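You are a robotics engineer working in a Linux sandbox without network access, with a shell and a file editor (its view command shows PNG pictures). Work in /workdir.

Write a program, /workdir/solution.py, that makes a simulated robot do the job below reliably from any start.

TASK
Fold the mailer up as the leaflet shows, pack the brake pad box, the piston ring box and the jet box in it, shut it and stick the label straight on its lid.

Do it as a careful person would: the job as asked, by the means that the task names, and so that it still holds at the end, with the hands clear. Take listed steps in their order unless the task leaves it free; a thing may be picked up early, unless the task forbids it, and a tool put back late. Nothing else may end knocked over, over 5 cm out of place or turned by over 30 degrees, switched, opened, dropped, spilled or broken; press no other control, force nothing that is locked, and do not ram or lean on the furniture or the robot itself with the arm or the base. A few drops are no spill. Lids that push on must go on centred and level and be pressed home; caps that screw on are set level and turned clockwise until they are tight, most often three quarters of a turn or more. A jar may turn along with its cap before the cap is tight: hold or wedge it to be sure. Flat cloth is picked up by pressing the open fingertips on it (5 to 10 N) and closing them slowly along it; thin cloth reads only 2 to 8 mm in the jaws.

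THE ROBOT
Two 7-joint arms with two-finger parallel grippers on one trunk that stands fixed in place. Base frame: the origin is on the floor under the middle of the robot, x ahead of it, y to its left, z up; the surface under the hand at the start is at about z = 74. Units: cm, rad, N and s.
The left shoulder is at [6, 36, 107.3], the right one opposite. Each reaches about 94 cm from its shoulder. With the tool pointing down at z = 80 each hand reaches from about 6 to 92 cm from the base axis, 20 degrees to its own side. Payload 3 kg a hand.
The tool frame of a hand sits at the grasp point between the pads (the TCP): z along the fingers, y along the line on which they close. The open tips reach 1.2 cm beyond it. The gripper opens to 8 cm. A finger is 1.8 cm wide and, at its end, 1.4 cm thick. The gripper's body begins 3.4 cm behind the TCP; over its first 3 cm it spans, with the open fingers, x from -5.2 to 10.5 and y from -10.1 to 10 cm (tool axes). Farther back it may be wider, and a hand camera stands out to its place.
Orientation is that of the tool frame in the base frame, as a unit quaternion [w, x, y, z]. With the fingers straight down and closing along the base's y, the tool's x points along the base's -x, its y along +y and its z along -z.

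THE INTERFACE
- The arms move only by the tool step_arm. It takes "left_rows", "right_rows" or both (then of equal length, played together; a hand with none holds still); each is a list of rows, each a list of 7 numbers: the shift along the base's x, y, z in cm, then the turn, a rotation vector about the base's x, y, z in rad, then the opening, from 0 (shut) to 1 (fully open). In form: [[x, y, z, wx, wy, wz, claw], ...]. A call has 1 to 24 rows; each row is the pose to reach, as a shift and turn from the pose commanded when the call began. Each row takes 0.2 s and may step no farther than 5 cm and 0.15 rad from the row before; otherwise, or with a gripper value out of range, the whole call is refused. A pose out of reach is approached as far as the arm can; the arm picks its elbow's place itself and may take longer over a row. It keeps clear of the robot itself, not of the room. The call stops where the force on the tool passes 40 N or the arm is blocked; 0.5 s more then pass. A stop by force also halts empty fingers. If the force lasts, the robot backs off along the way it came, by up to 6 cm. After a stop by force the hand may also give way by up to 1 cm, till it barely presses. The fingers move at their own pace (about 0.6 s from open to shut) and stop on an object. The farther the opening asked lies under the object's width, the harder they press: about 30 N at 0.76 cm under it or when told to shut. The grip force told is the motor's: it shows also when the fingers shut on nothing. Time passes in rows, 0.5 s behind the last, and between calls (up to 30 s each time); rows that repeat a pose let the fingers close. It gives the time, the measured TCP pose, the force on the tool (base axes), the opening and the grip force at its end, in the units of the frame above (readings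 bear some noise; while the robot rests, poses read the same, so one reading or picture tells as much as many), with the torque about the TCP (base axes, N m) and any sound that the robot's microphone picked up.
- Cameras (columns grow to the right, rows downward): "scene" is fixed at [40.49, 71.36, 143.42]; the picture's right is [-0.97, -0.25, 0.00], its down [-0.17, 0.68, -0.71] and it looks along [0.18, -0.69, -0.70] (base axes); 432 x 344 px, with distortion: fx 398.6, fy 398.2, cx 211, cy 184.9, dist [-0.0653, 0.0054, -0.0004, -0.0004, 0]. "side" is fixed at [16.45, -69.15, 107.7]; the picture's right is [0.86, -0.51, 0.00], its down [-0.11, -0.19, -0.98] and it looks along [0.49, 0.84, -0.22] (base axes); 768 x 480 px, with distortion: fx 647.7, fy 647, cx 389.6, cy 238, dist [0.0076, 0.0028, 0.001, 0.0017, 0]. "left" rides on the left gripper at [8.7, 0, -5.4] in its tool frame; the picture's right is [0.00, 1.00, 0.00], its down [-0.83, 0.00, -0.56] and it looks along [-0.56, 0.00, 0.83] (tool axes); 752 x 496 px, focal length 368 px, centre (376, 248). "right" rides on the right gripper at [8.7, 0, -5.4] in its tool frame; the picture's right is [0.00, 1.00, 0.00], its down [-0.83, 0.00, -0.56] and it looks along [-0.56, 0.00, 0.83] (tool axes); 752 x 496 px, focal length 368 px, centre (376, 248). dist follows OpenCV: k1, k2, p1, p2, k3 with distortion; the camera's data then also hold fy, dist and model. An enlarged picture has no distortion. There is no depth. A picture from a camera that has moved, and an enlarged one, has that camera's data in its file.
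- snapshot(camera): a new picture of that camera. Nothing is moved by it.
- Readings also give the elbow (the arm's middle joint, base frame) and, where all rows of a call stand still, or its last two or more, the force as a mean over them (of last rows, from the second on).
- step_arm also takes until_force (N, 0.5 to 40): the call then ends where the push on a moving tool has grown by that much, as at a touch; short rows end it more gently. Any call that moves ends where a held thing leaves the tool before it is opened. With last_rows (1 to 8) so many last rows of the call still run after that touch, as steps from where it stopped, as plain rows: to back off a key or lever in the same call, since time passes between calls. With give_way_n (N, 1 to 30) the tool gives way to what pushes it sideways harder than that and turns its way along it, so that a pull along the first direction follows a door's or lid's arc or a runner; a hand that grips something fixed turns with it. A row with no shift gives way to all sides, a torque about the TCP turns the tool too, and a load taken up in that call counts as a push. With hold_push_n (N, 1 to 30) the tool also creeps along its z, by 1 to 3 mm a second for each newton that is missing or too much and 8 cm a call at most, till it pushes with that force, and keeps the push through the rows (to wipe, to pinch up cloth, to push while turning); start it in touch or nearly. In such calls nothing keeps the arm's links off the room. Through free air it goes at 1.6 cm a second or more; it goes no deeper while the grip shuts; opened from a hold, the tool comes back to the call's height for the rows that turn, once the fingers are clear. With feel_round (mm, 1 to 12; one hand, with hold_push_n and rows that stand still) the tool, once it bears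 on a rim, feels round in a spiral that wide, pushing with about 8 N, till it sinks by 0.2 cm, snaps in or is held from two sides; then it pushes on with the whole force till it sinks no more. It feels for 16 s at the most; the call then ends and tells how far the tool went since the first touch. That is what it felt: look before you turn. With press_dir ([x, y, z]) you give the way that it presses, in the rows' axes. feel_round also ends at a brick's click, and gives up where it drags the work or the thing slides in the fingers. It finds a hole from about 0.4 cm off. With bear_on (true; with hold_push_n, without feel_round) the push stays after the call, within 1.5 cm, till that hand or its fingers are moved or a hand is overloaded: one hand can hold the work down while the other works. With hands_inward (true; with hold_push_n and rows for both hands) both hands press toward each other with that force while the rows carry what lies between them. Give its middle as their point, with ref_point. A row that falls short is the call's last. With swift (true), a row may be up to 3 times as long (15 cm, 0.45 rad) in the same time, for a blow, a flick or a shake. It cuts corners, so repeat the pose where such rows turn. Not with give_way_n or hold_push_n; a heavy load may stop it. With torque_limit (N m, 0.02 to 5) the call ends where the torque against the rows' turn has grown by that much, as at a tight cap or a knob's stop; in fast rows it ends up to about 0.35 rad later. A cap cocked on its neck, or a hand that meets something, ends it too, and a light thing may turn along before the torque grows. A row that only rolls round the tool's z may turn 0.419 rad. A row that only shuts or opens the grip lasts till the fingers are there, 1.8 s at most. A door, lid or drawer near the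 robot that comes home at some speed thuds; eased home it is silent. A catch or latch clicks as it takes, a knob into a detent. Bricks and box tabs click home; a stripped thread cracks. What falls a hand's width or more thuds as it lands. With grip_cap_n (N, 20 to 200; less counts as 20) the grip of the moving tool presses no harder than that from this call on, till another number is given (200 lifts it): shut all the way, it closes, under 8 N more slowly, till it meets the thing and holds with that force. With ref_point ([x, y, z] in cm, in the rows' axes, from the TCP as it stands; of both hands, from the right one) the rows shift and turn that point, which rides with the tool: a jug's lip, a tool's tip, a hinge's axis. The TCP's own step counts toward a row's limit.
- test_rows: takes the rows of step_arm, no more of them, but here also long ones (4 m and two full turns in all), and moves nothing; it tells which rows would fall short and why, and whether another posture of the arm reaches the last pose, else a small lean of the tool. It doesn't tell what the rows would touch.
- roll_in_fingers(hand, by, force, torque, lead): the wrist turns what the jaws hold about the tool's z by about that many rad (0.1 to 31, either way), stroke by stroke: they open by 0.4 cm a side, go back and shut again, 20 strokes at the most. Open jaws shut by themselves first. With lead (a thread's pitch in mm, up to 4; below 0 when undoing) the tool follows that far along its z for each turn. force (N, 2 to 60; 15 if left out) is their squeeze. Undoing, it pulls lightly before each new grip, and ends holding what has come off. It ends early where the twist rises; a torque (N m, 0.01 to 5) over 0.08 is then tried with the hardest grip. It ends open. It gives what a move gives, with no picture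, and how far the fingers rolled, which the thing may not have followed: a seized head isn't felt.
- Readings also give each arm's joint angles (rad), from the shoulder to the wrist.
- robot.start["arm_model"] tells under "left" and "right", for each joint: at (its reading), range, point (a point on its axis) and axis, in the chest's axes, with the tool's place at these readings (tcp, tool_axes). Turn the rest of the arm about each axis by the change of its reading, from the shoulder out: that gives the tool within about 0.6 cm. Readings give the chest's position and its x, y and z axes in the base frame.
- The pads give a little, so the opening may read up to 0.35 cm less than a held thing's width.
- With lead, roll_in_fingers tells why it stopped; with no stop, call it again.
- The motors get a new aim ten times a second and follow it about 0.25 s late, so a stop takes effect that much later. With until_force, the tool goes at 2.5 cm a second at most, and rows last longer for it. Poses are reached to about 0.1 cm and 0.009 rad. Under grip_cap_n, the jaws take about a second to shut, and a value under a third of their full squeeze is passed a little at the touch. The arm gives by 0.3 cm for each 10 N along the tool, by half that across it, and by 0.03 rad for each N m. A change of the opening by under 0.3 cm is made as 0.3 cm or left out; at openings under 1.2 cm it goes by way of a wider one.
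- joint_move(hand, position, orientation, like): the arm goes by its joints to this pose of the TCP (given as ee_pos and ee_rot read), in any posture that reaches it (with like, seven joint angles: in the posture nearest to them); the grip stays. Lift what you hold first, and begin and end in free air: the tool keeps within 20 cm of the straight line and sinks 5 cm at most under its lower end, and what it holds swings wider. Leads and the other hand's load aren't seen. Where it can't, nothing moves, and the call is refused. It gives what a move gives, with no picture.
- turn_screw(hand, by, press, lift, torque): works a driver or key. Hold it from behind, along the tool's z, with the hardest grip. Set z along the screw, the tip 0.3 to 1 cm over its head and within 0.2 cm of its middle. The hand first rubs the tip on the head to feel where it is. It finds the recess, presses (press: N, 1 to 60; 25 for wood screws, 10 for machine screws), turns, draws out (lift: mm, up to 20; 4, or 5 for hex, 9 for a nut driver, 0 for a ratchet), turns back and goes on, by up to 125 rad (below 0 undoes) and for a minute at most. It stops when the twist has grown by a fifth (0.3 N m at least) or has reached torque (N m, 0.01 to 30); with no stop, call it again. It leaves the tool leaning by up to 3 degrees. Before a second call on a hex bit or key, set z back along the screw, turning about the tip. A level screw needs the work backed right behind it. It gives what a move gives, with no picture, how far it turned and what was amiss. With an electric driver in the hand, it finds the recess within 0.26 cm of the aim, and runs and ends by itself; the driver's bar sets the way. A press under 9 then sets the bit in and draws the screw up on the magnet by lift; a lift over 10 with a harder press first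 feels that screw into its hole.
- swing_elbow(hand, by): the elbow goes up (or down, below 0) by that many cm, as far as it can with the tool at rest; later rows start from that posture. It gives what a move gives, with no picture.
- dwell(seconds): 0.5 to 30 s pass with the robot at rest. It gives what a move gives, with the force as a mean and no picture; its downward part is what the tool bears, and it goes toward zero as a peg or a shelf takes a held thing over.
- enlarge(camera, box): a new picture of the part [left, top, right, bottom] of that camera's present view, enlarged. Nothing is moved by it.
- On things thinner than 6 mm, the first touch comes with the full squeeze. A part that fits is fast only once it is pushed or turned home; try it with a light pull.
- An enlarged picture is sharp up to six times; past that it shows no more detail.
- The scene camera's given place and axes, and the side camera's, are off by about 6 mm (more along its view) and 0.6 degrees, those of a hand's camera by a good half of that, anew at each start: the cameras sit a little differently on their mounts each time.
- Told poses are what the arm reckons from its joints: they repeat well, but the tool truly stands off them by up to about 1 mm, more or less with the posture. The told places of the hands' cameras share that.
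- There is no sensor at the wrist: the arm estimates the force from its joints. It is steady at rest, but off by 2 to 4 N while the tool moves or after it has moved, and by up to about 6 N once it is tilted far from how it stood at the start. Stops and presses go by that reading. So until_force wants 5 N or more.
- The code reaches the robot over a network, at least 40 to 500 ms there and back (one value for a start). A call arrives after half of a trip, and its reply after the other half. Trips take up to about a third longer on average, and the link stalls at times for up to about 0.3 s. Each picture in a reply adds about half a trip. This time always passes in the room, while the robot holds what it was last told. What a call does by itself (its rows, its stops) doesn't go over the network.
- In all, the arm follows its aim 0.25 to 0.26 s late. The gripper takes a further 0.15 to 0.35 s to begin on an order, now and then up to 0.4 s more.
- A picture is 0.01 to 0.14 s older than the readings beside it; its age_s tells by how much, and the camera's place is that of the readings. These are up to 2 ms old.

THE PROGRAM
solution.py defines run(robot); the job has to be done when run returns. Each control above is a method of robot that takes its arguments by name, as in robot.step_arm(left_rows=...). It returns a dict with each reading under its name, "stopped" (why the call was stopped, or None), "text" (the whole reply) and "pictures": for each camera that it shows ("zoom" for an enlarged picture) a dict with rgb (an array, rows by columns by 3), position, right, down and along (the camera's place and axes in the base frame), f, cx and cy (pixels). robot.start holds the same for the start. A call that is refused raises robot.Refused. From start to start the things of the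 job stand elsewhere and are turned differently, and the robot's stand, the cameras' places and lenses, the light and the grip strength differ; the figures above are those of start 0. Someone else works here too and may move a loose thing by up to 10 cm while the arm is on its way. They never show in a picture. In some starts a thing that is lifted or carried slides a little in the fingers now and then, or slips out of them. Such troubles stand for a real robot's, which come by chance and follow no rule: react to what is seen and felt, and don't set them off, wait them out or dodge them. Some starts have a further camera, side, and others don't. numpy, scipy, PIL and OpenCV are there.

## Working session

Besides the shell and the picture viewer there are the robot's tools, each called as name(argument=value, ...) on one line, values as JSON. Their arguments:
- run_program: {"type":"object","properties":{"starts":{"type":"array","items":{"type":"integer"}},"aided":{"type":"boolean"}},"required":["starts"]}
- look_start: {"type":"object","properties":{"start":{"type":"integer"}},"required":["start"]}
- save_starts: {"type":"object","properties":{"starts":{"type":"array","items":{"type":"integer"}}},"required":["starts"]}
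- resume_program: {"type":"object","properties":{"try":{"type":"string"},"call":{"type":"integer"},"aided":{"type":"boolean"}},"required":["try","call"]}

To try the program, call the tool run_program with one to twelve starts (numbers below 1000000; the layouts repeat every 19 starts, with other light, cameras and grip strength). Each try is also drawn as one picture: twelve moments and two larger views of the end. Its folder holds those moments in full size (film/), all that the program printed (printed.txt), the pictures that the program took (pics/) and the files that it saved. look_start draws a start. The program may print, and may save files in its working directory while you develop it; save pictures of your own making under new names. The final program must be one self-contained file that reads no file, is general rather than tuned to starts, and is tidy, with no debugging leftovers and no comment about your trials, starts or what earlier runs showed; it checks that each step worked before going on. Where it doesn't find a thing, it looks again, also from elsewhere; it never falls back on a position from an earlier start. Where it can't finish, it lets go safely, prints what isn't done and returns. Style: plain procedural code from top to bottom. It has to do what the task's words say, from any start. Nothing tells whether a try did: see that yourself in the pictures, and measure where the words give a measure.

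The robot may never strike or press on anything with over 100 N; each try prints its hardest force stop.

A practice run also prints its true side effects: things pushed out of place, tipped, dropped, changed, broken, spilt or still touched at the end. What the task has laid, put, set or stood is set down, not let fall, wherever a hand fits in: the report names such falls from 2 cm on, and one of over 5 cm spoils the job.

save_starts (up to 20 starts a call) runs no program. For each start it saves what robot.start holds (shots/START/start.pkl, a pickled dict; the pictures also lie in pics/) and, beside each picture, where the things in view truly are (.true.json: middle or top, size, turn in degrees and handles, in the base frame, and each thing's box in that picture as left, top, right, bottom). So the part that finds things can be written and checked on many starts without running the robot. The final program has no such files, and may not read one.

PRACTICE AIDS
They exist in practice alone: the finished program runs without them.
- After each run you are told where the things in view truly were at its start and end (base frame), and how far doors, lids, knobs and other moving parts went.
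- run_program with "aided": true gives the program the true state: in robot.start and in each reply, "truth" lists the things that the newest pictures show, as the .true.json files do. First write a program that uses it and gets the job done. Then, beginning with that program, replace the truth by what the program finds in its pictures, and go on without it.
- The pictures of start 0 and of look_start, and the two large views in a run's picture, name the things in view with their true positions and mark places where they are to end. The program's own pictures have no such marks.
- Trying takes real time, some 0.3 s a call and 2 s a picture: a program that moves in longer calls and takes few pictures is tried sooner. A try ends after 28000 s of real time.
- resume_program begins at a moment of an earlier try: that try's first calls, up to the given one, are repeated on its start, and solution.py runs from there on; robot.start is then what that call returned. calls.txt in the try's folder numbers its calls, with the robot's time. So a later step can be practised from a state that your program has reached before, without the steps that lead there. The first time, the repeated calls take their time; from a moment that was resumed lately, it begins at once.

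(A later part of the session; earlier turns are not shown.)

run_program(starts=[123,124,125,126,127,128,129,130,131,132])

```text
start 123: the program ran to its end; ended at 1068 s after 458 calls; force stops 0; side effects: none; picture: runs/099_start123/film.png
truly, at the start (base frame, cm): mailer middle [36.4, 14.7, 74.1], turned -100.0 degrees; brake pad box middle [54.9, 31.2, 74.9], turned -80.0 degrees; mailer inside top [36.8, 14.6, 74.3], turned -100.0 degrees; piston ring box middle [70.5, 35.0, 74.8], turned 149.0 degrees; jet box middle [69.9, 25.4, 74.8], turned 162.0 degrees; label middle [53.0, -18.6, 81.5], turned -111.0 degrees; mailer leaflet middle [82.4, 7.5, 88.5], turned -91.0 degrees; mailer left wall top middle [39.4, 31.7, 74.1], turned to 0.0 degrees (shut 90.0, open 0.0); mailer left outer wall middle [38.8, 27.9, 74.1], turned to 0.0 degrees (shut 90.0, open 0.0); mailer left inner wall middle [40.1, 35.5, 74.1], turned to 0.0 degrees (shut 90.0, open 0.0); mailer left back ear middle [48.0, 25.1, 74.1], turned to 0.0 degrees (shut 90.0, open 0.0); mailer tuck flap middle [64.4, 9.8, 74.1], turned to -0.0 degrees (shut 90.0, open 0.0); mailer right lid wing middle [53.4, 0.2, 74.1], turned to 0.0 degrees (shut 90.0, open 0.0); mailer left front ear middle [29.1, 28.5, 74.1], turned to -0.0 degrees (shut 90.0, open 0.0); mailer lid middle [55.4, 11.4, 74.1], turned to -0.0 degrees (shut 90.0, open 0.0); mailer left lid wing middle [57.4, 22.6, 74.1], turned to 0.0 degrees (shut 90.0, open 0.0)
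truly, at the end (base frame, cm): mailer middle [46.4, 11.4, 74.1], turned -92.0 degrees; brake pad box middle [46.4, 15.3, 75.2], turned -95.0 degrees; mailer inside top [46.8, 11.4, 74.3], turned -92.0 degrees; piston ring box middle [48.7, 8.0, 75.1], turned 177.0 degrees; jet box middle [43.6, 8.5, 75.1], turned 178.0 degrees; label middle [46.3, 9.4, 81.2], turned -92.0 degrees; mailer right wall top middle [46.0, 1.9, 81.3], turned to 88.6 degrees (shut 90.0, open 0.0); mailer left wall top middle [46.7, 20.9, 81.3], turned to 88.7 degrees (shut 90.0, open 0.0); label feeder middle [56.7, -20.0, 77.7], turned -111.0 degrees; mailer right outer wall middle [46.0, 1.5, 77.7], turned to 89.6 degrees (shut 90.0, open 0.0); mailer left outer wall middle [46.7, 21.2, 77.7], turned to 89.6 degrees (shut 90.0, open 0.0); mailer right front ear middle [42.6, 2.0, 77.6], turned to 90.0 degrees (shut 90.0, open 0.0); mailer left lid wing middle [46.8, 19.7, 78.4], turned to 97.0 degrees (shut 90.0, open 0.0); mailer left front ear middle [43.3, 21.0, 77.6], turned to 89.9 degrees (shut 90.0, open 0.0); mailer right lid wing middle [46.2, 3.3, 78.4], turned to 103.0 degrees (shut 90.0, open 0.0); mailer right inner wall middle [46.0, 2.2, 77.8], turned to 90.8 degrees (shut 90.0, open 0.0)
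truly, parts that move: mailer left wall top turns from 90 (shut) to 0 (open) degrees: 0 at the start, -0.3 to 98.7 on the way, 88.7 at the end; mailer left outer wall turns from 90 (shut) to 0 (open) degrees: 0 at the start, -0.9 to 90.6 on the way, 89.6 at the end; mailer left inner wall turns from 90 (shut) to 0 (open) degrees: 0 at the start, 0 to 109.7 on the way, 90.7 at the end; mailer left back ear turns from 90 (shut) to 0 (open) degrees: 0 at the start, 0 to 172 on the way, 89.9 at the end; mailer tuck flap turns from 90 (shut) to 0 (open) degrees: -0 at the start, -1 to 114.4 on the way, 88.1 at the end; mailer right lid wing turns from 90 (shut) to 0 (open) degrees: 0 at the start, 0 to 172 on the way, 103 at the end; mailer left front ear turns from 90 (shut) to 0 (open) degrees: -0 at the start, -45.7 to 172 on the way, 89.9 at the end; mailer lid turns from 90 (shut) to 0 (open) degrees: -0 at the start, -6.5 to 91.5 on the way, 91.5 at the end
The mailer is folded, packed, shut and labelled.

start 124: the program ran to its end; ended at 1090 s after 441 calls; force stops 0; side effects: none; picture: runs/099_start124/film.png
truly, at the start (base frame, cm): mailer middle [43.2, -5.6, 74.1], turned -82.0 degrees; brake pad box middle [59.4, 22.4, 74.9], turned 0.0 degrees; mailer inside top [43.6, -5.5, 74.3], turned -82.0 degrees; piston ring box middle [75.8, 19.4, 74.8], turned -114.0 degrees; jet box middle [67.3, 15.3, 74.8], turned -96.0 degrees; label middle [58.5, -30.2, 81.5], turned -100.0 degrees; label feeder middle [62.5, -30.9, 77.7], turned -100.0 degrees; mailer right lid wing middle [63.8, -14.2, 74.1], turned to 0.0 degrees (shut 90.0, open 0.0); mailer left back ear middle [51.0, 7.9, 74.1], turned to 0.0 degrees (shut 90.0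, open 0.0); mailer left inner wall middle [40.3, 15.4, 74.1], turned to 0.0 degrees (shut 90.0, open 0.0); mailer left wall top middle [40.9, 11.6, 74.1], turned to 0.0 degrees (shut 90.0, open 0.0); mailer right back ear middle [54.3, -16.4, 74.1], turned to 0.0 degrees (shut 90.0, open 0.0); mailer left outer wall middle [41.4, 7.7, 74.1], turned to 0.0 degrees (shut 90.0, open 0.0); mailer left lid wing middle [60.8, 8.3, 74.1], turned to 0.0 degrees (shut 90.0, open 0.0); mailer lid middle [62.3, -2.9, 74.1], turned to -0.0 degrees (shut 90.0, open 0.0); mailer back wall middle [52.8, -4.2, 74.1], turned to -0.0 degrees (shut 90.0, open 0.0)
truly, at the end (base frame, cm): mailer middle [46.3, 0.0, 74.1], turned -92.0 degrees; brake pad box middle [46.7, 3.6, 75.2], turned 87.0 degrees; mailer inside top [46.7, -0.1, 74.3], turned -92.0 degrees; piston ring box middle [48.8, -3.7, 75.1], turned -94.0 degrees; jet box middle [43.8, -3.1, 75.1], turned -3.0 degrees; label middle [46.2, -2.1, 81.2], turned -92.0 degrees; mailer right wall top middle [45.9, -9.5, 81.3], turned to 89.2 degrees (shut 90.0, open 0.0); mailer left wall top middle [46.6, 9.5, 81.3], turned to 89.0 degrees (shut 90.0, open 0.0); mailer right outer wall middle [45.9, -9.9, 77.7], turned to 89.6 degrees (shut 90.0, open 0.0); mailer left outer wall middle [46.7, 9.8, 77.7], turned to 89.6 degrees (shut 90.0, open 0.0); mailer right front ear middle [42.5, -9.4, 77.6], turned to 90.0 degrees (shut 90.0, open 0.0); mailer left lid wing middle [46.7, 8.4, 78.4], turned to 94.6 degrees (shut 90.0, open 0.0); mailer right lid wing middle [46.1, -8.1, 78.4], turned to 103.0 degrees (shut 90.0, open 0.0); mailer right inner wall middle [45.9, -9.2, 77.8], turned to 90.3 degrees (shut 90.0, open 0.0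); mailer left front ear middle [43.2, 9.6, 77.6], turned to 90.0 degrees (shut 90.0, open 0.0); mailer left inner wall middle [46.6, 9.1, 77.8], turned to 90.4 degrees (shut 90.0, open 0.0)
truly, parts that move: mailer right lid wing turns from 90 (shut) to 0 (open) degrees: 0 at the start, -4.4 to 172 on the way, 103 at the end; mailer left back ear turns from 90 (shut) to 0 (open) degrees: 0 at the start, 0 to 172 on the way, 90 at the end; mailer left inner wall turns from 90 (shut) to 0 (open) degrees: 0 at the start, 0 to 109.5 on the way, 90.4 at the end; mailer left wall top turns from 90 (shut) to 0 (open) degrees: 0 at the start, -0.3 to 99 on the way, 89 at the end; mailer right back ear turns from 90 (shut) to 0 (open) degrees: 0 at the start, 0 to 172 on the way, 90 at the end; mailer left outer wall turns from 90 (shut) to 0 (open) degrees: 0 at the start, -0.3 to 90.7 on the way, 89.6 at the end; mailer left lid wing turns from 90 (shut) to 0 (open) degrees: 0 at the start, -6.5 to 163.8 on the way, 94.6 at the end; mailer lid turns from 90 (shut) to 0 (open) degrees: -0 at the start, -6.9 to 91.5 on the way, 91.5 at the end
The mailer is folded, packed, shut and labelled.

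start 125: the program ran to its end; ended at 1098 s after 463 calls; force stops 0; side effects: none; picture: runs/099_start125/film.png
truly, at the start (base frame, cm): mailer middle [41.0, 7.0, 74.1], turned -99.0 degrees; brake pad box middle [53.4, 37.1, 74.9], turned 31.0 degrees; mailer inside top [41.4, 7.0, 74.3], turned -99.0 degrees; piston ring box middle [64.4, 39.6, 74.8], turned 86.0 degrees; jet box middle [67.1, 29.5, 74.8], turned 60.0 degrees; label middle [53.5, -20.8, 81.5], turned -75.0 degrees; label feeder middle [57.5, -19.7, 77.7], turned -75.0 degrees; mailer right lid wing middle [58.2, -7.2, 74.1], turned to 0.0 degrees (shut 90.0, open 0.0); mailer tuck flap middle [69.1, 2.5, 74.1], turned to -0.0 degrees (shut 90.0, open 0.0); mailer lid middle [60.0, 4.0, 74.1], turned to -0.0 degrees (shut 90.0, open 0.0); mailer right back ear middle [48.5, -6.6, 74.1], turned to 0.0 degrees (shut 90.0, open 0.0); mailer left inner wall middle [44.3, 27.9, 74.1], turned to 0.0 degrees (shut 90.0, open 0.0); mailer left wall top middle [43.7, 24.1, 74.1], turned to 0.0 degrees (shut 90.0, open 0.0); green bowl gasket middle [59.5, -35.5, 75.6], turned -90.0 degrees; mailer leaflet middle [82.6, 12.0, 88.5], turned -90.0 degrees; mailer left outer wall middle [43.1, 20.3, 74.1], turned to 0.0 degrees (shut 90.0, open 0.0)
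truly, at the end (base frame, cm): mailer middle [46.3, 9.3, 74.1], turned -92.0 degrees; brake pad box middle [46.3, 13.4, 75.2], turned 85.0 degrees; mailer inside top [46.7, 9.3, 74.3], turned -92.0 degrees; piston ring box middle [48.4, 5.6, 75.1], turned 86.0 degrees; jet box middle [43.5, 6.7, 75.1], turned 178.0 degrees; label middle [45.5, 7.4, 81.2], turned -92.0 degrees; mailer right wall top middle [45.9, -0.2, 81.3], turned to 88.9 degrees (shut 90.0, open 0.0); mailer left wall top middle [46.6, 18.8, 81.3], turned to 89.3 degrees (shut 90.0, open 0.0); label feeder middle [57.5, -19.7, 77.7], turned -75.0 degrees; mailer right outer wall middle [45.9, -0.6, 77.7], turned to 89.6 degrees (shut 90.0, open 0.0); mailer left outer wall middle [46.6, 19.1, 77.7], turned to 89.6 degrees (shut 90.0, open 0.0); mailer left lid wing middle [46.7, 17.6, 78.4], turned to 98.4 degrees (shut 90.0, open 0.0); mailer right front ear middle [42.5, -0.1, 77.6], turned to 89.9 degrees (shut 90.0, open 0.0); mailer left front ear middle [43.1, 18.9, 77.6], turned to 89.9 degrees (shut 90.0, open 0.0); mailer right lid wing middle [46.1, 1.2, 78.4], turned to 103.0 degrees (shut 90.0, open 0.0); mailer right inner wall middle [46.0, 0.1, 77.8], turned to 90.5 degrees (shut 90.0, open 0.0)
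truly, parts that move: mailer right lid wing turns from 90 (shut) to 0 (open) degrees: 0 at the start, -3 to 172 on the way, 103 at the end; mailer tuck flap turns from 90 (shut) to 0 (open) degrees: -0 at the start, -0.6 to 114.4 on the way, 88.2 at the end; mailer lid turns from 90 (shut) to 0 (open) degrees: -0 at the start, -6.8 to 91.5 on the way, 91.5 at the end; mailer right back ear turns from 90 (shut) to 0 (open) degrees: 0 at the start, 0 to 172 on the way, 89.6 at the end; mailer left inner wall turns from 90 (shut) to 0 (open) degrees: 0 at the start, 0 to 109.1 on the way, 90.1 at the end; mailer left wall top turns from 90 (shut) to 0 (open) degrees: 0 at the start, -0.3 to 99.2 on the way, 89.3 at the end; mailer left outer wall turns from 90 (shut) to 0 (open) degrees: 0 at the start, -0.2 to 90.6 on the way, 89.6 at the end; mailer left back ear turns from 90 (shut) to 0 (open) degrees: 0 at the start, -2.8 to 172 on the way, 89.9 at the end
The mailer is folded, packed, shut and labelled.

start 126: the program ran to its end; ended at 1004 s after 443 calls; force stops 0; side effects: none; picture: runs/099_start126/film.png
truly, at the start (base frame, cm): mailer middle [48.9, -6.2, 74.1], turned -84.0 degrees; brake pad box middle [52.3, 29.1, 74.9], turned 95.0 degrees; mailer inside top [49.3, -6.2, 74.3], turned -84.0 degrees; piston ring box middle [69.8, 26.4, 74.8], turned 37.0 degrees; jet box middle [60.2, 16.7, 74.8], turned -85.0 degrees; label middle [60.5, -25.9, 81.5], turned -115.0 degrees; mailer left inner wall middle [46.6, 14.7, 74.2], turned to -0.0 degrees (shut 90.0, open 0.0); label feeder middle [64.2, -27.6, 77.7], turned -115.0 degrees; mailer right back ear middle [59.7, -17.4, 74.1], turned to 0.0 degrees (shut 90.0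, open 0.0); mailer left wall top middle [47.0, 10.9, 74.2], turned to -0.0 degrees (shut 90.0, open 0.0); mailer back wall middle [58.5, -5.2, 74.1], turned to -0.0 degrees (shut 90.0, open 0.0); mailer right lid wing middle [69.3, -15.5, 74.1], turned to 0.0 degrees (shut 90.0, open 0.0); mailer right outer wall middle [50.3, -19.6, 74.1], turned to 0.0 degrees (shut 90.0, open 0.0); mailer left outer wall middle [47.4, 7.1, 74.2], turned to -0.0 degrees (shut 90.0, open 0.0); mailer lid middle [68.0, -4.2, 74.2], turned to 0.0 degrees (shut 90.0, open 0.0); mailer right wall top middle [50.8, -23.4, 74.1], turned to 0.0 degrees (shut 90.0, open 0.0)
truly, at the end (base frame, cm): mailer middle [46.2, 4.3, 74.1], turned -92.0 degrees; brake pad box middle [46.6, 7.6, 75.2], turned 85.0 degrees; mailer inside top [46.6, 4.2, 74.3], turned -92.0 degrees; piston ring box middle [48.6, 0.2, 75.1], turned 85.0 degrees; jet box middle [43.6, 1.0, 75.1], turned -3.0 degrees; label middle [46.0, 2.2, 81.2], turned -92.0 degrees; mailer left wall top middle [46.5, 13.8, 81.3], turned to 88.3 degrees (shut 90.0, open 0.0); mailer right wall top middle [45.8, -5.2, 81.3], turned to 88.7 degrees (shut 90.0, open 0.0); mailer left outer wall middle [46.6, 14.1, 77.7], turned to 89.6 degrees (shut 90.0, open 0.0); mailer right outer wall middle [45.8, -5.6, 77.7], turned to 89.6 degrees (shut 90.0, open 0.0); mailer left lid wing middle [46.6, 12.6, 78.4], turned to 98.7 degrees (shut 90.0, open 0.0); mailer left front ear middle [43.1, 13.9, 77.6], turned to 89.9 degrees (shut 90.0, open 0.0); mailer left inner wall middle [46.5, 13.4, 77.8], turned to 91.1 degrees (shut 90.0, open 0.0); mailer right front ear middle [42.4, -5.1, 77.6], turned to 89.6 degrees (shut 90.0, open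 0.0); mailer right lid wing middle [46.0, -3.8, 78.4], turned to 103.0 degrees (shut 90.0, open 0.0); mailer right inner wall middle [45.8, -4.9, 77.8], turned to 90.7 degrees (shut 90.0, open 0.0)
truly, parts that move: mailer left inner wall turns from 90 (shut) to 0 (open) degrees: -0 at the start, -0 to 110.6 on the way, 91.1 at the end; mailer right back ear turns from 90 (shut) to 0 (open) degrees: 0 at the start, 0 to 172 on the way, 89.6 at the end; mailer left wall top turns from 90 (shut) to 0 (open) degrees: -0 at the start, -0.3 to 99.2 on the way, 88.3 at the end; mailer back wall turns from 90 (shut) to 0 (open) degrees: -0 at the start, -0 to 132.6 on the way, 90.7 at the end; mailer right lid wing turns from 90 (shut) to 0 (open) degrees: 0 at the start, -5.2 to 172 on the way, 103 at the end; mailer right outer wall turns from 90 (shut) to 0 (open) degrees: 0 at the start, -0.9 to 90.5 on the way, 89.6 at the end; mailer left outer wall turns from 90 (shut) to 0 (open) degrees: -0 at the start, -0.6 to 90.6 on the way, 89.6 at the end; mailer lid turns from 90 (shut) to 0 (open) degrees: 0 at the start, -7.6 to 91.5 on the way, 91.5 at the end
The mailer is folded, packed, shut and labelled.

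start 127: the program ran to its end; ended at 1148 s after 452 calls; force stops 1, the hardest at 40 N; side effects: none; picture: runs/099_start127/film.png
truly, at the start (base frame, cm): mailer middle [44.4, -2.0, 74.1], turned -108.0 degrees; brake pad box middle [61.9, 22.3, 74.9], turned -104.0 degrees; mailer inside top [44.8, -2.1, 74.3], turned -108.0 degrees; piston ring box middle [74.5, 12.7, 74.8], turned 131.0 degrees; jet box middle [65.7, 13.8, 74.8], turned -81.0 degrees; label middle [58.7, -30.8, 81.5], turned -75.0 degrees; label feeder middle [62.6, -29.7, 77.7], turned -75.0 degrees; mailer left inner wall middle [51.0, 18.1, 74.1], turned to 0.0 degrees (shut 90.0, open 0.0); mailer right lid wing middle [59.2, -18.8, 74.1], turned to 0.0 degrees (shut 90.0, open 0.0); mailer lid middle [62.7, -8.0, 74.1], turned to -0.0 degrees (shut 90.0, open 0.0); mailer left wall top middle [49.8, 14.4, 74.1], turned to 0.0 degrees (shut 90.0, open 0.0); mailer tuck flap middle [71.4, -10.8, 74.1], turned to -0.0 degrees (shut 90.0, open 0.0); mailer right back ear middle [49.7, -16.6, 74.1], turned to 0.0 degrees (shut 90.0, open 0.0); mailer back wall middle [53.7, -5.0, 74.1], turned to -0.0 degrees (shut 90.0, open 0.0); mailer left outer wall middle [48.6, 10.8, 74.1], turned to 0.0 degrees (shut 90.0, open 0.0); mailer left back ear middle [57.3, 6.7, 74.1], turned to 0.0 degrees (shut 90.0, open 0.0)
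truly, at the end (base frame, cm): mailer middle [46.5, -1.1, 74.1], turned -92.0 degrees; brake pad box middle [46.6, 2.8, 75.2], turned -94.0 degrees; mailer inside top [46.9, -1.1, 74.3], turned -92.0 degrees; piston ring box middle [48.9, -4.8, 75.1], turned 86.0 degrees; jet box middle [43.9, -4.1, 75.1], turned -3.0 degrees; label middle [46.7, -3.0, 81.2], turned -92.0 degrees; mailer right wall top middle [46.2, -10.6, 81.3], turned to 87.7 degrees (shut 90.0, open 0.0); mailer left wall top middle [46.9, 8.4, 81.3], turned to 88.0 degrees (shut 90.0, open 0.0); mailer right outer wall middle [46.2, -10.9, 77.7], turned to 89.6 degrees (shut 90.0, open 0.0); mailer left outer wall middle [46.9, 8.8, 77.7], turned to 89.6 degrees (shut 90.0, open 0.0); mailer right front ear middle [42.8, -10.5, 77.6], turned to 89.8 degrees (shut 90.0, open 0.0); mailer right lid wing middle [46.4, -9.2, 78.4], turned to 103.1 degrees (shut 90.0, open 0.0); mailer right inner wall middle [46.2, -10.2, 77.8], turned to 91.7 degrees (shut 90.0, open 0.0); mailer left lid wing middle [47.0, 7.3, 78.4], turned to 96.4 degrees (shut 90.0, open 0.0); mailer left front ear middle [43.5, 8.5, 77.6], turned to 90.0 degrees (shut 90.0, open 0.0); mailer left inner wall middle [46.9, 8.0, 77.8], turned to 91.4 degrees (shut 90.0, open 0.0)
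truly, parts that move: mailer left inner wall turns from 90 (shut) to 0 (open) degrees: 0 at the start, 0 to 107.9 on the way, 91.4 at the end; mailer right lid wing turns from 90 (shut) to 0 (open) degrees: 0 at the start, -4.5 to 172 on the way, 103.1 at the end; mailer lid turns from 90 (shut) to 0 (open) degrees: -0 at the start, -7.3 to 91.5 on the way, 91.5 at the end; mailer left wall top turns from 90 (shut) to 0 (open) degrees: 0 at the start, -0.3 to 99 on the way, 88 at the end; mailer tuck flap turns from 90 (shut) to 0 (open) degrees: -0 at the start, -0.8 to 114.4 on the way, 88.1 at the end; mailer right back ear turns from 90 (shut) to 0 (open) degrees: 0 at the start, 0 to 172 on the way, 89.6 at the end; mailer back wall turns from 90 (shut) to 0 (open) degrees: -0 at the start, -0 to 133.5 on the way, 90.7 at the end; mailer left outer wall turns from 90 (shut) to 0 (open) degrees: 0 at the start, -0.4 to 90.7 on the way, 89.6 at the end
The mailer is folded, packed, shut and labelled.

start 128: the program ran to its end; ended at 983 s after 439 calls; force stops 0; side effects: none; picture: runs/099_start128/film.png
truly, at the start (base frame, cm): mailer middle [50.0, -6.6, 74.1], turned -83.0 degrees; brake pad box middle [64.8, 21.9, 74.9], turned -59.0 degrees; mailer inside top [50.4, -6.6, 74.3], turned -83.0 degrees; piston ring box middle [79.0, 12.1, 74.8], turned 110.0 degrees; jet box middle [77.7, 23.8, 74.8], turned -19.0 degrees; label middle [74.1, -32.9, 81.5], turned -108.0 degrees; mailer right back ear middle [61.0, -17.6, 74.1], turned to 0.0 degrees (shut 90.0, open 0.0); mailer right wall top middle [52.2, -23.8, 74.1], turned to 0.0 degrees (shut 90.0, open 0.0); mailer right outer wall middle [51.7, -19.9, 74.1],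 turned to 0.0 degrees (shut 90.0, open 0.0); mailer right inner wall middle [52.6, -27.6, 74.1], turned to 0.0 degrees (shut 90.0, open 0.0); mailer right lid wing middle [70.5, -15.5, 74.1], turned to 0.0 degrees (shut 90.0, open 0.0); mailer back wall middle [59.7, -5.4, 74.1], turned to -0.0 degrees (shut 90.0, open 0.0); mailer right front ear middle [42.0, -19.9, 74.1], turned to -0.0 degrees (shut 90.0, open 0.0); label feeder middle [78.0, -34.2, 77.7], turned -108.0 degrees; mailer lid middle [69.1, -4.2, 74.1], turned to -0.0 degrees (shut 90.0, open 0.0); mailer front wall middle [40.4, -7.8, 74.1], turned to 0.0 degrees (shut 90.0, open 0.0)
truly, at the end (base frame, cm): mailer middle [46.6, -2.2, 74.1], turned -92.0 degrees; brake pad box middle [46.8, 1.6, 75.2], turned -94.0 degrees; mailer inside top [47.0, -2.2, 74.3], turned -92.0 degrees; piston ring box middle [49.0, -5.8, 75.1], turned 87.0 degrees; jet box middle [44.0, -5.3, 75.1], turned -3.0 degrees; label middle [46.7, -4.3, 81.2], turned -92.0 degrees; mailer left wall top middle [46.9, 7.3, 81.3], turned to 88.4 degrees (shut 90.0, open 0.0); mailer right wall top middle [46.2, -11.7, 81.3], turned to 88.9 degrees (shut 90.0, open 0.0); mailer left outer wall middle [47.0, 7.6, 77.7], turned to 89.6 degrees (shut 90.0, open 0.0); mailer right outer wall middle [46.2, -12.1, 77.7], turned to 89.6 degrees (shut 90.0, open 0.0); mailer left lid wing middle [47.0, 6.1, 78.4], turned to 97.6 degrees (shut 90.0, open 0.0); mailer left front ear middle [43.5, 7.4, 77.6], turned to 90.0 degrees (shut 90.0, open 0.0); mailer left inner wall middle [46.9, 6.9, 77.8], turned to 91.0 degrees (shut 90.0, open 0.0); mailer right front ear middle [42.8, -11.6, 77.6], turned to 90.0 degrees (shut 90.0,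 open 0.0); mailer right lid wing middle [46.4, -10.3, 78.4], turned to 103.0 degrees (shut 90.0, open 0.0); mailer right inner wall middle [46.2, -11.3, 77.8], turned to 90.5 degrees (shut 90.0, open 0.0)
truly, parts that move: mailer right back ear turns from 90 (shut) to 0 (open) degrees: 0 at the start, 0 to 172 on the way, 89.6 at the end; mailer right wall top turns from 90 (shut) to 0 (open) degrees: 0 at the start, -0.3 to 98.9 on the way, 88.9 at the end; mailer right outer wall turns from 90 (shut) to 0 (open) degrees: 0 at the start, -1.5 to 90.4 on the way, 89.6 at the end; mailer right inner wall turns from 90 (shut) to 0 (open) degrees: 0 at the start, 0 to 106.6 on the way, 90.5 at the end; mailer right lid wing turns from 90 (shut) to 0 (open) degrees: 0 at the start, -4.8 to 172 on the way, 103 at the end; mailer back wall turns from 90 (shut) to 0 (open) degrees: -0 at the start, -0 to 132.9 on the way, 90.7 at the end; mailer right front ear turns from 90 (shut) to 0 (open) degrees: -0 at the start, -38.7 to 172 on the way, 90 at the end; mailer lid turns from 90 (shut) to 0 (open) degrees: -0 at the start, -7.1 to 91.5 on the way, 91.5 at the end
The mailer is folded, packed, shut and labelled.

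start 129: the program ran to its end; ended at 1240 s after 470 calls; force stops 0; side effects: none; picture: runs/099_start129/film.png
truly, at the start (base frame, cm): mailer middle [43.2, 6.8, 74.1], turned -109.0 degrees; brake pad box middle [60.4, 23.3, 74.9], turned -96.0 degrees; mailer inside top [43.6, 6.7, 74.3], turned -109.0 degrees; piston ring box middle [70.8, 23.2, 74.8], turned -87.0 degrees; jet box middle [82.4, 29.1, 74.8], turned 73.0 degrees; label middle [60.0, -25.7, 81.5], turned -76.0 degrees; mailer left inner wall middle [50.0, 26.8, 74.1], turned to 0.0 degrees (shut 90.0, open 0.0); mailer left wall top middle [48.8, 23.2, 74.1], turned to 0.0 degrees (shut 90.0, open 0.0); mailer left outer wall middle [47.5, 19.5, 74.1], turned to 0.0 degrees (shut 90.0, open 0.0); mailer left front ear middle [38.1, 21.5, 74.1], turned to -0.0 degrees (shut 90.0, open 0.0); label feeder middle [63.9, -24.7, 77.7], turned -76.0 degrees; mailer left back ear middle [56.2, 15.3, 74.1], turned to 0.0 degrees (shut 90.0, open 0.0); mailer right lid wing middle [57.8, -10.2, 74.1], turned to 0.0 degrees (shut 90.0, open 0.0); mailer right back ear middle [48.3, -7.9, 74.1], turned to 0.0 degrees (shut 90.0, open 0.0); mailer front wall middle [34.0, 9.9, 74.1], turned to 0.0 degrees (shut 90.0, open 0.0); mailer right wall top middle [37.6, -9.6, 74.1], turned to 0.0 degrees (shut 90.0, open 0.0)
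truly, at the end (base frame, cm): mailer middle [46.4, 4.4, 74.1], turned -92.0 degrees; brake pad box middle [46.5, 8.0, 75.2], turned -94.0 degrees; mailer inside top [46.8, 4.3, 74.3], turned -92.0 degrees; piston ring box middle [48.8, 0.8, 75.1], turned -3.0 degrees; jet box middle [44.0, 1.6, 75.1], turned 177.0 degrees; label middle [45.8, 2.4, 81.2], turned -93.0 degrees; mailer right wall top middle [46.1, -5.2, 81.3], turned to 88.3 degrees (shut 90.0, open 0.0); mailer left inner wall middle [47.0, 25.5, 74.2], turned to 0.4 degrees (shut 90.0, open 0.0); mailer right outer wall middle [46.0, -5.5, 77.7], turned to 89.6 degrees (shut 90.0, open 0.0); mailer right front ear middle [42.6, -5.0, 77.6], turned to 89.9 degrees (shut 90.0, open 0.0); mailer right inner wall middle [46.1, -4.8, 77.8], turned to 91.1 degrees (shut 90.0, open 0.0); mailer right lid wing middle [46.4, -3.7, 78.4], turned to 103.1 degrees (shut 90.0, open 0.0); mailer left lid wing middle [47.0, 12.7, 78.4], turned to 97.9 degrees (shut 90.0, open 0.0); mailer left front ear middle [43.2, 14.0, 77.6], turned to 89.8 degrees (shut 90.0, open 0.0); mailer left wall top middle [46.9, 21.6, 74.2], turned to 0.5 degrees (shut 90.0, open 0.0); mailer right back ear middle [49.5, -5.3, 77.6], turned to 89.6 degrees (shut 90.0, open 0.0)
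truly, parts that move: mailer left inner wall turns from 90 (shut) to 0 (open) degrees: 0 at the start, 0 to 0.7 on the way, 0.4 at the end; mailer left wall top turns from 90 (shut) to 0 (open) degrees: 0 at the start, -0.3 to 1 on the way, 0.5 at the end; mailer left outer wall turns from 90 (shut) to 0 (open) degrees: 0 at the start, -0.2 to 4.2 on the way, -0 at the end; mailer left front ear turns from 90 (shut) to 0 (open) degrees: -0 at the start, -38.3 to 172 on the way, 89.8 at the end; mailer left back ear turns from 90 (shut) to 0 (open) degrees: 0 at the start, 0 to 172 on the way, 89.8 at the end; mailer right lid wing turns from 90 (shut) to 0 (open) degrees: 0 at the start, -5.1 to 172 on the way, 103.1 at the end; mailer right back ear turns from 90 (shut) to 0 (open) degrees: 0 at the start, 0 to 172 on the way, 89.6 at the end; mailer front wall turns from 90 (shut) to 0 (open) degrees: 0 at the start, -34.9 to 150.7 on the way, 89.4 at the end
The mailer is folded, packed, shut and labelled.

start 130: the program ran to its end; ended at 517 s after 209 calls; force stops 1, the hardest at 40 N; side effects: none; picture: runs/099_start130/film.png
truly, at the start (base frame, cm): mailer middle [40.5, -6.9, 74.1], turned -99.0 degrees; brake pad box middle [57.3, 16.9, 74.9], turned 71.0 degrees; mailer inside top [40.9, -7.0, 74.3], turned -99.0 degrees; piston ring box middle [68.6, 14.4, 74.8], turned 147.0 degrees; jet box middle [60.0, 8.4, 74.8], turned -85.0 degrees; label middle [56.4, -37.9, 81.5], turned -70.0 degrees; label feeder middle [60.2, -36.5, 77.7], turned -70.0 degrees; mailer right lid wing middle [57.8, -21.1, 74.1], turned to 0.0 degrees (shut 90.0, open 0.0); mailer right back ear middle [48.1, -20.5, 74.1], turned to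 0.0 degrees (shut 90.0, open 0.0); mailer right inner wall middle [37.3, -27.8, 74.1], turned to 0.0 degrees (shut 90.0, open 0.0); mailer right wall top middle [37.9, -24.0, 74.1], turned to 0.0 degrees (shut 90.0, open 0.0); mailer right outer wall middle [38.5, -20.2, 74.1], turned to 0.0 degrees (shut 90.0, open 0.0); mailer lid middle [59.5, -9.9, 74.1], turned to -0.0 degrees (shut 90.0, open 0.0); mailer back wall middle [50.1, -8.4, 74.1], turned to -0.0 degrees (shut 90.0, open 0.0); mailer tuck flap middle [68.6, -11.3, 74.1], turned to -0.0 degrees (shut 90.0, open 0.0); green bowl gasket middle [59.5, -55.5, 75.6], turned -90.0 degrees
truly, at the end (base frame, cm): mailer middle [32.1, -3.6, 74.1], turned -89.0 degrees; brake pad box middle [57.3, 16.9, 74.9], turned 71.0 degrees; mailer inside top [32.5, -3.6, 74.3], turned -89.0 degrees; piston ring box middle [68.6, 14.4, 74.8], turned 147.0 degrees; jet box middle [60.0, 8.4, 74.8], turned -85.0 degrees; label middle [56.4, -37.9, 81.5], turned -70.0 degrees; mailer left lid wing middle [38.7, 7.9, 87.3], turned to -1.3 degrees (shut 90.0, open 0.0); mailer tuck flap middle [39.3, -3.4, 96.4], turned to 0.0 degrees (shut 90.0, open 0.0); mailer right lid wing middle [39.1, -14.8, 87.3], turned to -0.8 degrees (shut 90.0, open 0.0); mailer right wall top middle [32.3, -13.1, 81.3], turned to 89.3 degrees (shut 90.0, open 0.0); mailer lid middle [38.8, -3.4, 87.2], turned to -0.7 degrees (shut 90.0, open 0.0); mailer left back ear middle [35.5, 5.4, 77.7], turned to 103.4 degrees (shut 90.0, open 0.0); mailer right front ear middle [28.9, -13.1, 77.6], turned to 89.6 degrees (shut 90.0, open 0.0); mailer right inner wall middle [32.3, -12.7, 77.8], turned to 90.1 degrees (shut 90.0, open 0.0); mailer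 right outer wall middle [32.4, -13.4, 77.7], turned to 89.6 degrees (shut 90.0, open 0.0); mailer left wall top middle [31.8, 13.7, 74.2], turned to 0.9 degrees (shut 90.0, open 0.0)
truly, parts that move: mailer right lid wing turns from 90 (shut) to 0 (open) degrees: 0 at the start, -5.3 to 0.2 on the way, -0.8 at the end; mailer right back ear turns from 90 (shut) to 0 (open) degrees: 0 at the start, 0 to 172 on the way, 89.5 at the end; mailer right inner wall turns from 90 (shut) to 0 (open) degrees: 0 at the start, 0 to 106 on the way, 90.1 at the end; mailer right wall top turns from 90 (shut) to 0 (open) degrees: 0 at the start, -0.3 to 98.6 on the way, 89.3 at the end; mailer right outer wall turns from 90 (shut) to 0 (open) degrees: 0 at the start, -0.7 to 90.5 on the way, 89.6 at the end; mailer lid turns from 90 (shut) to 0 (open) degrees: -0 at the start, -7.3 to 2.8 on the way, -0.7 at the end; mailer back wall turns from 90 (shut) to 0 (open) degrees: -0 at the start, -0 to 133.2 on the way, 87.9 at the end; mailer tuck flap turns from 90 (shut) to 0 (open) degrees: -0 at the start, -0 to 0.1 on the way, 0 at the end
Stopped because a hand could not go its way. Not done: folding the mailer, packing the boxes, shutting the lid, sticking the label on.

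start 131: the program ran to its end; ended at 1035 s after 445 calls; force stops 1, the hardest at 40 N; side effects: none; picture: runs/099_start131/film.png
truly, at the start (base frame, cm): mailer middle [41.1, -2.2, 74.1], turned -86.0 degrees; brake pad box middle [52.9, 29.2, 74.9], turned -86.0 degrees; mailer inside top [41.5, -2.2, 74.3], turned -86.0 degrees; piston ring box middle [67.9, 18.8, 74.8], turned -25.0 degrees; jet box middle [53.3, 22.0, 74.8], turned -87.0 degrees; label middle [58.8, -26.2, 81.5], turned -108.0 degrees; mailer left inner wall middle [39.8, 18.8, 74.1], turned to 0.0 degrees (shut 90.0, open 0.0); mailer left back ear middle [49.9, 10.6, 74.1], turned to 0.0 degrees (shut 90.0, open 0.0); mailer left wall top middle [40.1, 15.0, 74.1], turned to 0.0 degrees (shut 90.0, open 0.0); mailer left lid wing middle [59.7, 10.3, 74.1], turned to 0.0 degrees (shut 90.0, open 0.0); mailer left outer wall middle [40.3, 11.1, 74.1], turned to 0.0 degrees (shut 90.0, open 0.0); mailer right back ear middle [51.4, -13.9, 74.1], turned to 0.0 degrees (shut 90.0, open 0.0); label feeder middle [62.6, -27.4, 77.7], turned -108.0 degrees; mailer right lid wing middle [61.1, -12.4, 74.1], turned to 0.0 degrees (shut 90.0, open 0.0); mailer left front ear middle [30.8, 9.4, 74.1], turned to -0.0 degrees (shut 90.0, open 0.0); mailer back wall middle [50.8, -1.7, 74.1], turned to -0.0 degrees (shut 90.0, open 0.0)
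truly, at the end (base frame, cm): mailer middle [46.6, 3.5, 74.1], turned -93.0 degrees; brake pad box middle [46.8, 7.5, 75.2], turned -95.0 degrees; mailer inside top [47.0, 3.5, 74.3], turned -93.0 degrees; piston ring box middle [48.8, 0.0, 75.1], turned -5.0 degrees; jet box middle [43.8, 0.8, 75.1], turned -3.0 degrees; label middle [46.9, 1.8, 81.2], turned -93.0 degrees; mailer right wall top middle [46.2, -6.0, 81.3], turned to 87.9 degrees (shut 90.0, open 0.0); mailer left wall top middle [47.1, 13.1, 81.3], turned to 89.0 degrees (shut 90.0, open 0.0); mailer right outer wall middle [46.2, -6.3, 77.7], turned to 89.6 degrees (shut 90.0, open 0.0); mailer left outer wall middle [47.1, 13.4, 77.7], turned to 89.6 degrees (shut 90.0, open 0.0); mailer right front ear middle [42.8, -5.8, 77.6], turned to 90.0 degrees (shut 90.0, open 0.0); mailer right lid wing middle [46.4, -4.6, 78.4], turned to 103.0 degrees (shut 90.0, open 0.0); mailer right inner wall middle [46.2, -5.6, 77.8], turned to 91.5 degrees (shut 90.0, open 0.0); mailer left lid wing middle [47.1, 11.9, 78.4], turned to 98.0 degrees (shut 90.0, open 0.0); mailer left front ear middle [43.6, 13.2, 77.6], turned to 90.0 degrees (shut 90.0, open 0.0); mailer left inner wall middle [47.0, 12.7, 77.8], turned to 90.5 degrees (shut 90.0, open 0.0)
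truly, parts that move: mailer left inner wall turns from 90 (shut) to 0 (open) degrees: 0 at the start, 0 to 109.5 on the way, 90.5 at the end; mailer left back ear turns from 90 (shut) to 0 (open) degrees: 0 at the start, 0 to 172 on the way, 90 at the end; mailer left wall top turns from 90 (shut) to 0 (open) degrees: 0 at the start, -0.3 to 99.1 on the way, 89 at the end; mailer left lid wing turns from 90 (shut) to 0 (open) degrees: 0 at the start, -4.4 to 164.7 on the way, 98 at the end; mailer left outer wall turns from 90 (shut) to 0 (open) degrees: 0 at the start, -0.1 to 90.6 on the way, 89.6 at the end; mailer right back ear turns from 90 (shut) to 0 (open) degrees: 0 at the start, 0 to 172 on the way, 89.8 at the end; mailer right lid wing turns from 90 (shut) to 0 (open) degrees: 0 at the start, -5.6 to 172 on the way, 103 at the end; mailer left front ear turns from 90 (shut) to 0 (open) degrees: -0 at the start, -51.2 to 172 on the way, 90 at the end
The mailer is folded, packed, shut and labelled.

start 132: the program ran to its end; ended at 1122 s after 452 calls; force stops 0; side effects: none; picture: runs/099_start132/film.png
truly, at the start (base frame, cm): mailer middle [36.3, -1.9, 74.1], turned -100.0 degrees; brake pad box middle [52.8, 22.4, 74.9], turned -3.0 degrees; mailer inside top [36.7, -1.9, 74.3], turned -100.0 degrees; piston ring box middle [65.9, 21.7, 74.8], turned -139.0 degrees; jet box middle [59.7, 13.0, 74.8], turned -101.0 degrees; label middle [51.9, -28.8, 81.5], turned -112.0 degrees; label feeder middle [55.6, -30.3, 77.7], turned -112.0 degrees; mailer right lid wing middle [53.3, -16.4, 74.1], turned to 0.0 degrees (shut 90.0, open 0.0); mailer tuck flap middle [64.3, -6.8, 74.1], turned to -0.0 degrees (shut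 90.0, open 0.0); mailer leaflet middle [82.6, -3.0, 88.5], turned -90.0 degrees; mailer lid middle [55.2, -5.2, 74.1], turned to -0.0 degrees (shut 90.0, open 0.0); mailer right back ear middle [43.6, -15.6, 74.1], turned to 0.0 degrees (shut 90.0, open 0.0); door lever middle [92.1, 46.2, 102.1], turned to -0.0 degrees (shut 0.0, open 40.0); green bowl gasket middle [59.5, -50.5, 75.6], turned -90.0 degrees; gasket rest middle [59.5, -50.5, 74.7], turned -90.0 degrees; mailer back wall middle [45.9, -3.6, 74.1], turned to -0.0 degrees (shut 90.0, open 0.0)
truly, at the end (base frame, cm): mailer middle [46.6, 0.9, 74.1], turned -91.0 degrees; brake pad box middle [46.5, 5.2, 75.2], turned 85.0 degrees; mailer inside top [47.0, 0.9, 74.3], turned -91.0 degrees; piston ring box middle [48.9, -2.4, 75.1], turned -94.0 degrees; jet box middle [43.8, -1.4, 75.1], turned -3.0 degrees; label middle [46.8, -0.8, 81.2], turned -91.0 degrees; mailer right wall top middle [46.5, -8.6, 81.3], turned to 89.1 degrees (shut 90.0, open 0.0); mailer left wall top middle [46.8, 10.5, 81.3], turned to 88.8 degrees (shut 90.0, open 0.0); label feeder middle [55.6, -30.3, 77.7], turned -112.0 degrees; mailer right outer wall middle [46.5, -8.9, 77.7], turned to 89.6 degrees (shut 90.0, open 0.0); mailer right front ear middle [43.1, -8.5, 77.6], turned to 89.9 degrees (shut 90.0, open 0.0); mailer right lid wing middle [46.6, -7.2, 78.4], turned to 103.1 degrees (shut 90.0, open 0.0); mailer left outer wall middle [46.8, 10.8, 77.7], turned to 89.6 degrees (shut 90.0, open 0.0); mailer right inner wall middle [46.5, -8.2, 77.8], turned to 90.3 degrees (shut 90.0, open 0.0); mailer left lid wing middle [46.9, 9.3, 78.4], turned to 97.8 degrees (shut 90.0, open 0.0); mailer left front ear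 middle [43.4, 10.5, 77.6], turned to 90.0 degrees (shut 90.0, open 0.0)
truly, parts that move: mailer right lid wing turns from 90 (shut) to 0 (open) degrees: 0 at the start, -5.3 to 172 on the way, 103.1 at the end; mailer tuck flap turns from 90 (shut) to 0 (open) degrees: -0 at the start, -1 to 114.4 on the way, 88.1 at the end; mailer lid turns from 90 (shut) to 0 (open) degrees: -0 at the start, -7 to 91.5 on the way, 91.5 at the end; mailer right back ear turns from 90 (shut) to 0 (open) degrees: 0 at the start, 0 to 172 on the way, 89.6 at the end; door lever turns from 0 (shut) to 40 (open) degrees: -0 at the start, -0 to -0 on the way, -0 at the end; mailer back wall turns from 90 (shut) to 0 (open) degrees: -0 at the start, -0 to 133 on the way, 90.7 at the end; mailer left inner wall turns from 90 (shut) to 0 (open) degrees: 0 at the start, 0 to 109.1 on the way, 90.6 at the end; mailer left wall top turns from 90 (shut) to 0 (open) degrees: 0 at the start, -0.3 to 99.2 on the way, 88.8 at the end
The mailer is folded, packed, shut and labelled.
```

```bash
cd /workdir && sed -n '/^def raise_side_wall/,$p' src/d_fold.py; tail -22 runs/099_start130/calls.txt | tr '\n' ';' | sed 's/ s step_arm//g'; echo; sed -n 195,250p runs/099_start129/calls.txt | tr '\n' ';' | sed 's/ s step_arm//g'; ls runs/099_start129/pics | grep png | tr '\n' ' '; ls runs/099_start130/pics | grep png | tr '\n' ' '
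```

```text
def raise_side_wall(hand):
    """Tip the box with the other hand, get a finger under the side wall, stand it up and begin the roll."""
    refind_side(hand)
    level = aim[-hand]
    tipped = in_box(turn(X, 6 * hand, vec(0, -14.7 * hand, 0))) @ inverse(job["box"]) @ level
    under = leaning(hand, 45, vec(0, 22.9 * hand, 1.7), 8)[0]
    outside = shift(*(2.5 * hand * job["box"][:3, 1])) @ under
    go({hand: [shift(0, 0, 14) @ outside, shift(0, 0, 3) @ outside]})
    go({-hand: tipped}, spin=0.03)
    go({hand: [outside, under]}, step=0.8)
    way = []
    for outer in range(12, 91, 6):
        sunk = np.interp(outer, (12, 40, 90), (2.0, 2.8, 3.3))
        edge = side_point(hand, outer, outer / 9, INNER_WALL, True)
        slant = min(45, 90 - outer * 10 / 9)
        way.append(leaning(hand, 45, edge - sunk * vec(0, hand * sin(slant), cos(slant)), 8))
    go({hand: way[:1], -hand: level}, step=0.5, spin=0.03)
    go({hand: way[1:]}, step=0.8)
    bend = [leaning(hand, 45, side_point(hand, 90, roll, 3.3, True), 8) for roll in range(15, 41, 5)]
    go({hand: bend}, step=0.4)
    wait(8)
    go({hand: bend[::-1] + way[:4:-1]})
    clear = aim[hand] @ shift(0, 0, -5)
    go({hand: [clear] + [(clear @ shift(0, 4 * hand, 0), 0)] * 4})


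def roll_pose(hand, roll):
    """The hand with one fingertip on the outer wall and one on the inner."""
    low = side_point(hand, 90, roll, np.interp(roll, (60, 100, 170), (1.2, 2.8, 3.5)), False)
    high = side_point(hand, 90, roll, np.interp(roll, (60, 100, 170), (2.2, 3.0, 3.5)), True)
    span = high - low
    return leaning(hand, np.degrees(np.arctan2(span[2], -hand * span[1])), low, np.linalg.norm(span))


def roll_side_wall(hand):
    def push(outer, roll, width):
        return leaning(hand, 45, side_point(hand, outer, roll, 3.5, True), width, inner=True)

    go({hand: push(32, 20, 0)})
    go({hand: [push(outer, 20, 0) for outer in range(35, 91, 5)] + [push(90, roll, 0) for roll in (26, 32, 38)]}, step=0.6)
    go({hand: [push(90, 38, width) for width in (1.5, 1.5, 2, 2.5, 3, 3.5, 4, 4.5, 4.5, 4.5)]})
    note("opened", pic=False)
    go({hand: [roll_pose(hand, roll) for roll in range(60, 141, 5)]}, step=0.4, spin=0.05)
    note("140")
    lock_side_wall(hand)


def astride_wall(hand, lean, reach):
    """The hand astride a rolled wall, its inner fingertip this far inside the wall's outer face."""
    off = 2.4 * sin(max(0, -lean))
    return leaning(hand, lean, vec(0.3, (HALF_WIDTH + CARD / 2 + off) * hand, 3.4), reach + off)


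def rock_wall(hand):
    """Close on the wall with the inner finger rising, so that the tabs ride over the base, then rock them down."""
    closing = ((-10, 2.9), (-10, 2.4), (-7.7, 1.9), (-5, 1.5), (0, 0.9))
    go({hand: [astride_wall(hand, *stop) for stop in closing for _ in range(3)]}, step=0.3, spin=0.04)
    tab("closed", hand)
    grip = inverse(job["box"]) @ aim[hand]
    inward = shift(0, 0, -0.35) @ turn(X, 13 * hand, vec(0, (HALF_WIDTH + CARD / 2) * hand, 4.6))
    go({hand: in_box(inward @ grip)}, step=0.3, spin=0.03)
    tab("inward", hand)


def lock_side_wall(hand):
    """Work the tabs into their slots and press the wall home with the palm, which then sinks lower than before."""
    go({hand: astride_wall(hand, 5, 3.2)}, step=0.3, spin=0.04)
    state["sounds"] = ""
    for attempt in range(5):
        rock_wall(hand)
        if attempt or "click" in state["sounds"]:
            over = astride_wall(hand, 0, 1.0)[0]
            go({hand: [(None, 1.8)] * 3 + [over]}, spin=0.05)
            move({hand: shift(0, 0, -1.4) @ over}, step=0.1, until_force=18)
            depth = measured(hand)[2, 3] - TIP - job["box"][2, 3]
            tab("pressed %.2f" % depth, hand)
            go({hand: over})
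            if depth < (3.05 if state["sounds"].count("click") >= 2 else 2.78):
                return
    raise Failed("a side wall did not lock")


def let_go_of_wall(hand):
    go({hand: [(None, 1.5), (None, 3.5), (None, 3.5)]})
    go({hand: shift(0, 0, 9) @ aim[hand]})
    aim[hand] = measured(hand)
    note("off", clicks=state["sounds"].count("click"))


def hold_front_wall(hand):
    grip = in_box(tool((-HALF_DEPTH - 0.1, 7.0 * hand, 5.4), -Z, hand * Y))
    travel(hand, shift(0, 0, 8) @ grip, 6)
    go({hand: shift(0, 0, 3.5) @ grip})
    go({hand: grip}, step=0.6)
    go({hand: [(None, 1.3)] * 3})
    pinch(hand, 1, "the front wall")


def let_go_of_front_wall(hand):
    go({hand: [(None, 1.5), (None, 4), (None, 4)]})
    go({hand: shift(0, 0, 9) @ aim[hand]})
    go_park(LEFT, RIGHT)


def slide_back():
    """Slide the mailer back from the boxes, and on until the left hand has room to work on its side."""
    place = job["box"] @ shift(max(0, 38 - job["box"][0, 3]), -job["aside"], 0)
    while not within_reach(LEFT, apply(place, (-8, 13.7, 0))):
        place = place @ shift(0, -0.5, 0)
    slide_mailer(RIGHT, place)
188 472.8;189 473.6;190 475.9;191 480.9;192 483.1;193 486.1;194 489.8;195 490.6;196 492.2;197 493.4;198 496.6;199 497.7;200 499.5;201 501.6;202 503.0;203 507.3;204 508.7;205 510.7;206 512.3;207 513.7;208 515.5;209 517.1;
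195 553.1;196 558.2;197 560.0;198 561.1;199 566.1;200 568.2;201 568.7 s snapshot;202 573.2;203 575.0;204 577.5;205 579.3;206 584.3;207 586.4;208 588.8;209 597.7 s dwell;210 601.7;211 603.8;212 605.2;213 610.1;214 612.3;215 615.2;216 620.9;217 623.6;218 629.3;219 630.5;220 633.0;221 638.4;222 641.0;223 644.1;224 647.9;225 649.0;226 650.8;227 652.3;228 656.0;229 657.1;230 659.5 s joint_move;231 662.6;232 665.2;233 666.8;234 669.3;235 670.5;236 672.6 s joint_move;237 676.2;238 676.6 s snapshot;239 680.3;240 680.7 s snapshot;241 685.0;242 685.4 s snapshot;243 687.1;244 687.6 s snapshot;245 689.1;246 690.8;247 692.5;248 694.7;249 697.0;250 701.9;000_left.png 000_right.png 000_scene.png 000_side.png 003_left.png 004_right.png 007_left.png 008_right.png 010_left.png 011_right.png 016_right.png 018_right.png 022_right.png 027_right.png 031_right.png 036_right.png 083_right.png 094_left.png 140_right.png 162_right.png 188_left.png 203_right.png 243_left.png 283_left.png 285_left.png 287_left.png 289_left.png 307_left.png 309_left.png 311_left.png 314_left.png 317_left.png 319_left.png 321_left.png 323_left.png 339_left.png 341_left.png 353_left.png 355_left.png 357_left.png 360_left.png 377_left.png 392_left.png 457_right.png 459_right.png 467_left.png 525_left.png 000_left.png 000_right.png 000_scene.png 000_side.png 003_left.png 004_right.png 007_left.png 008_right.png 010_left.png 011_right.png 015_right.png 018_right.png 021_right.png 026_right.png 029_right.png 031_right.png 034_right.png 039_right.png 084_right.png 095_left.png 140_right.png 164_right.png 190_left.png 205_right.png 
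```

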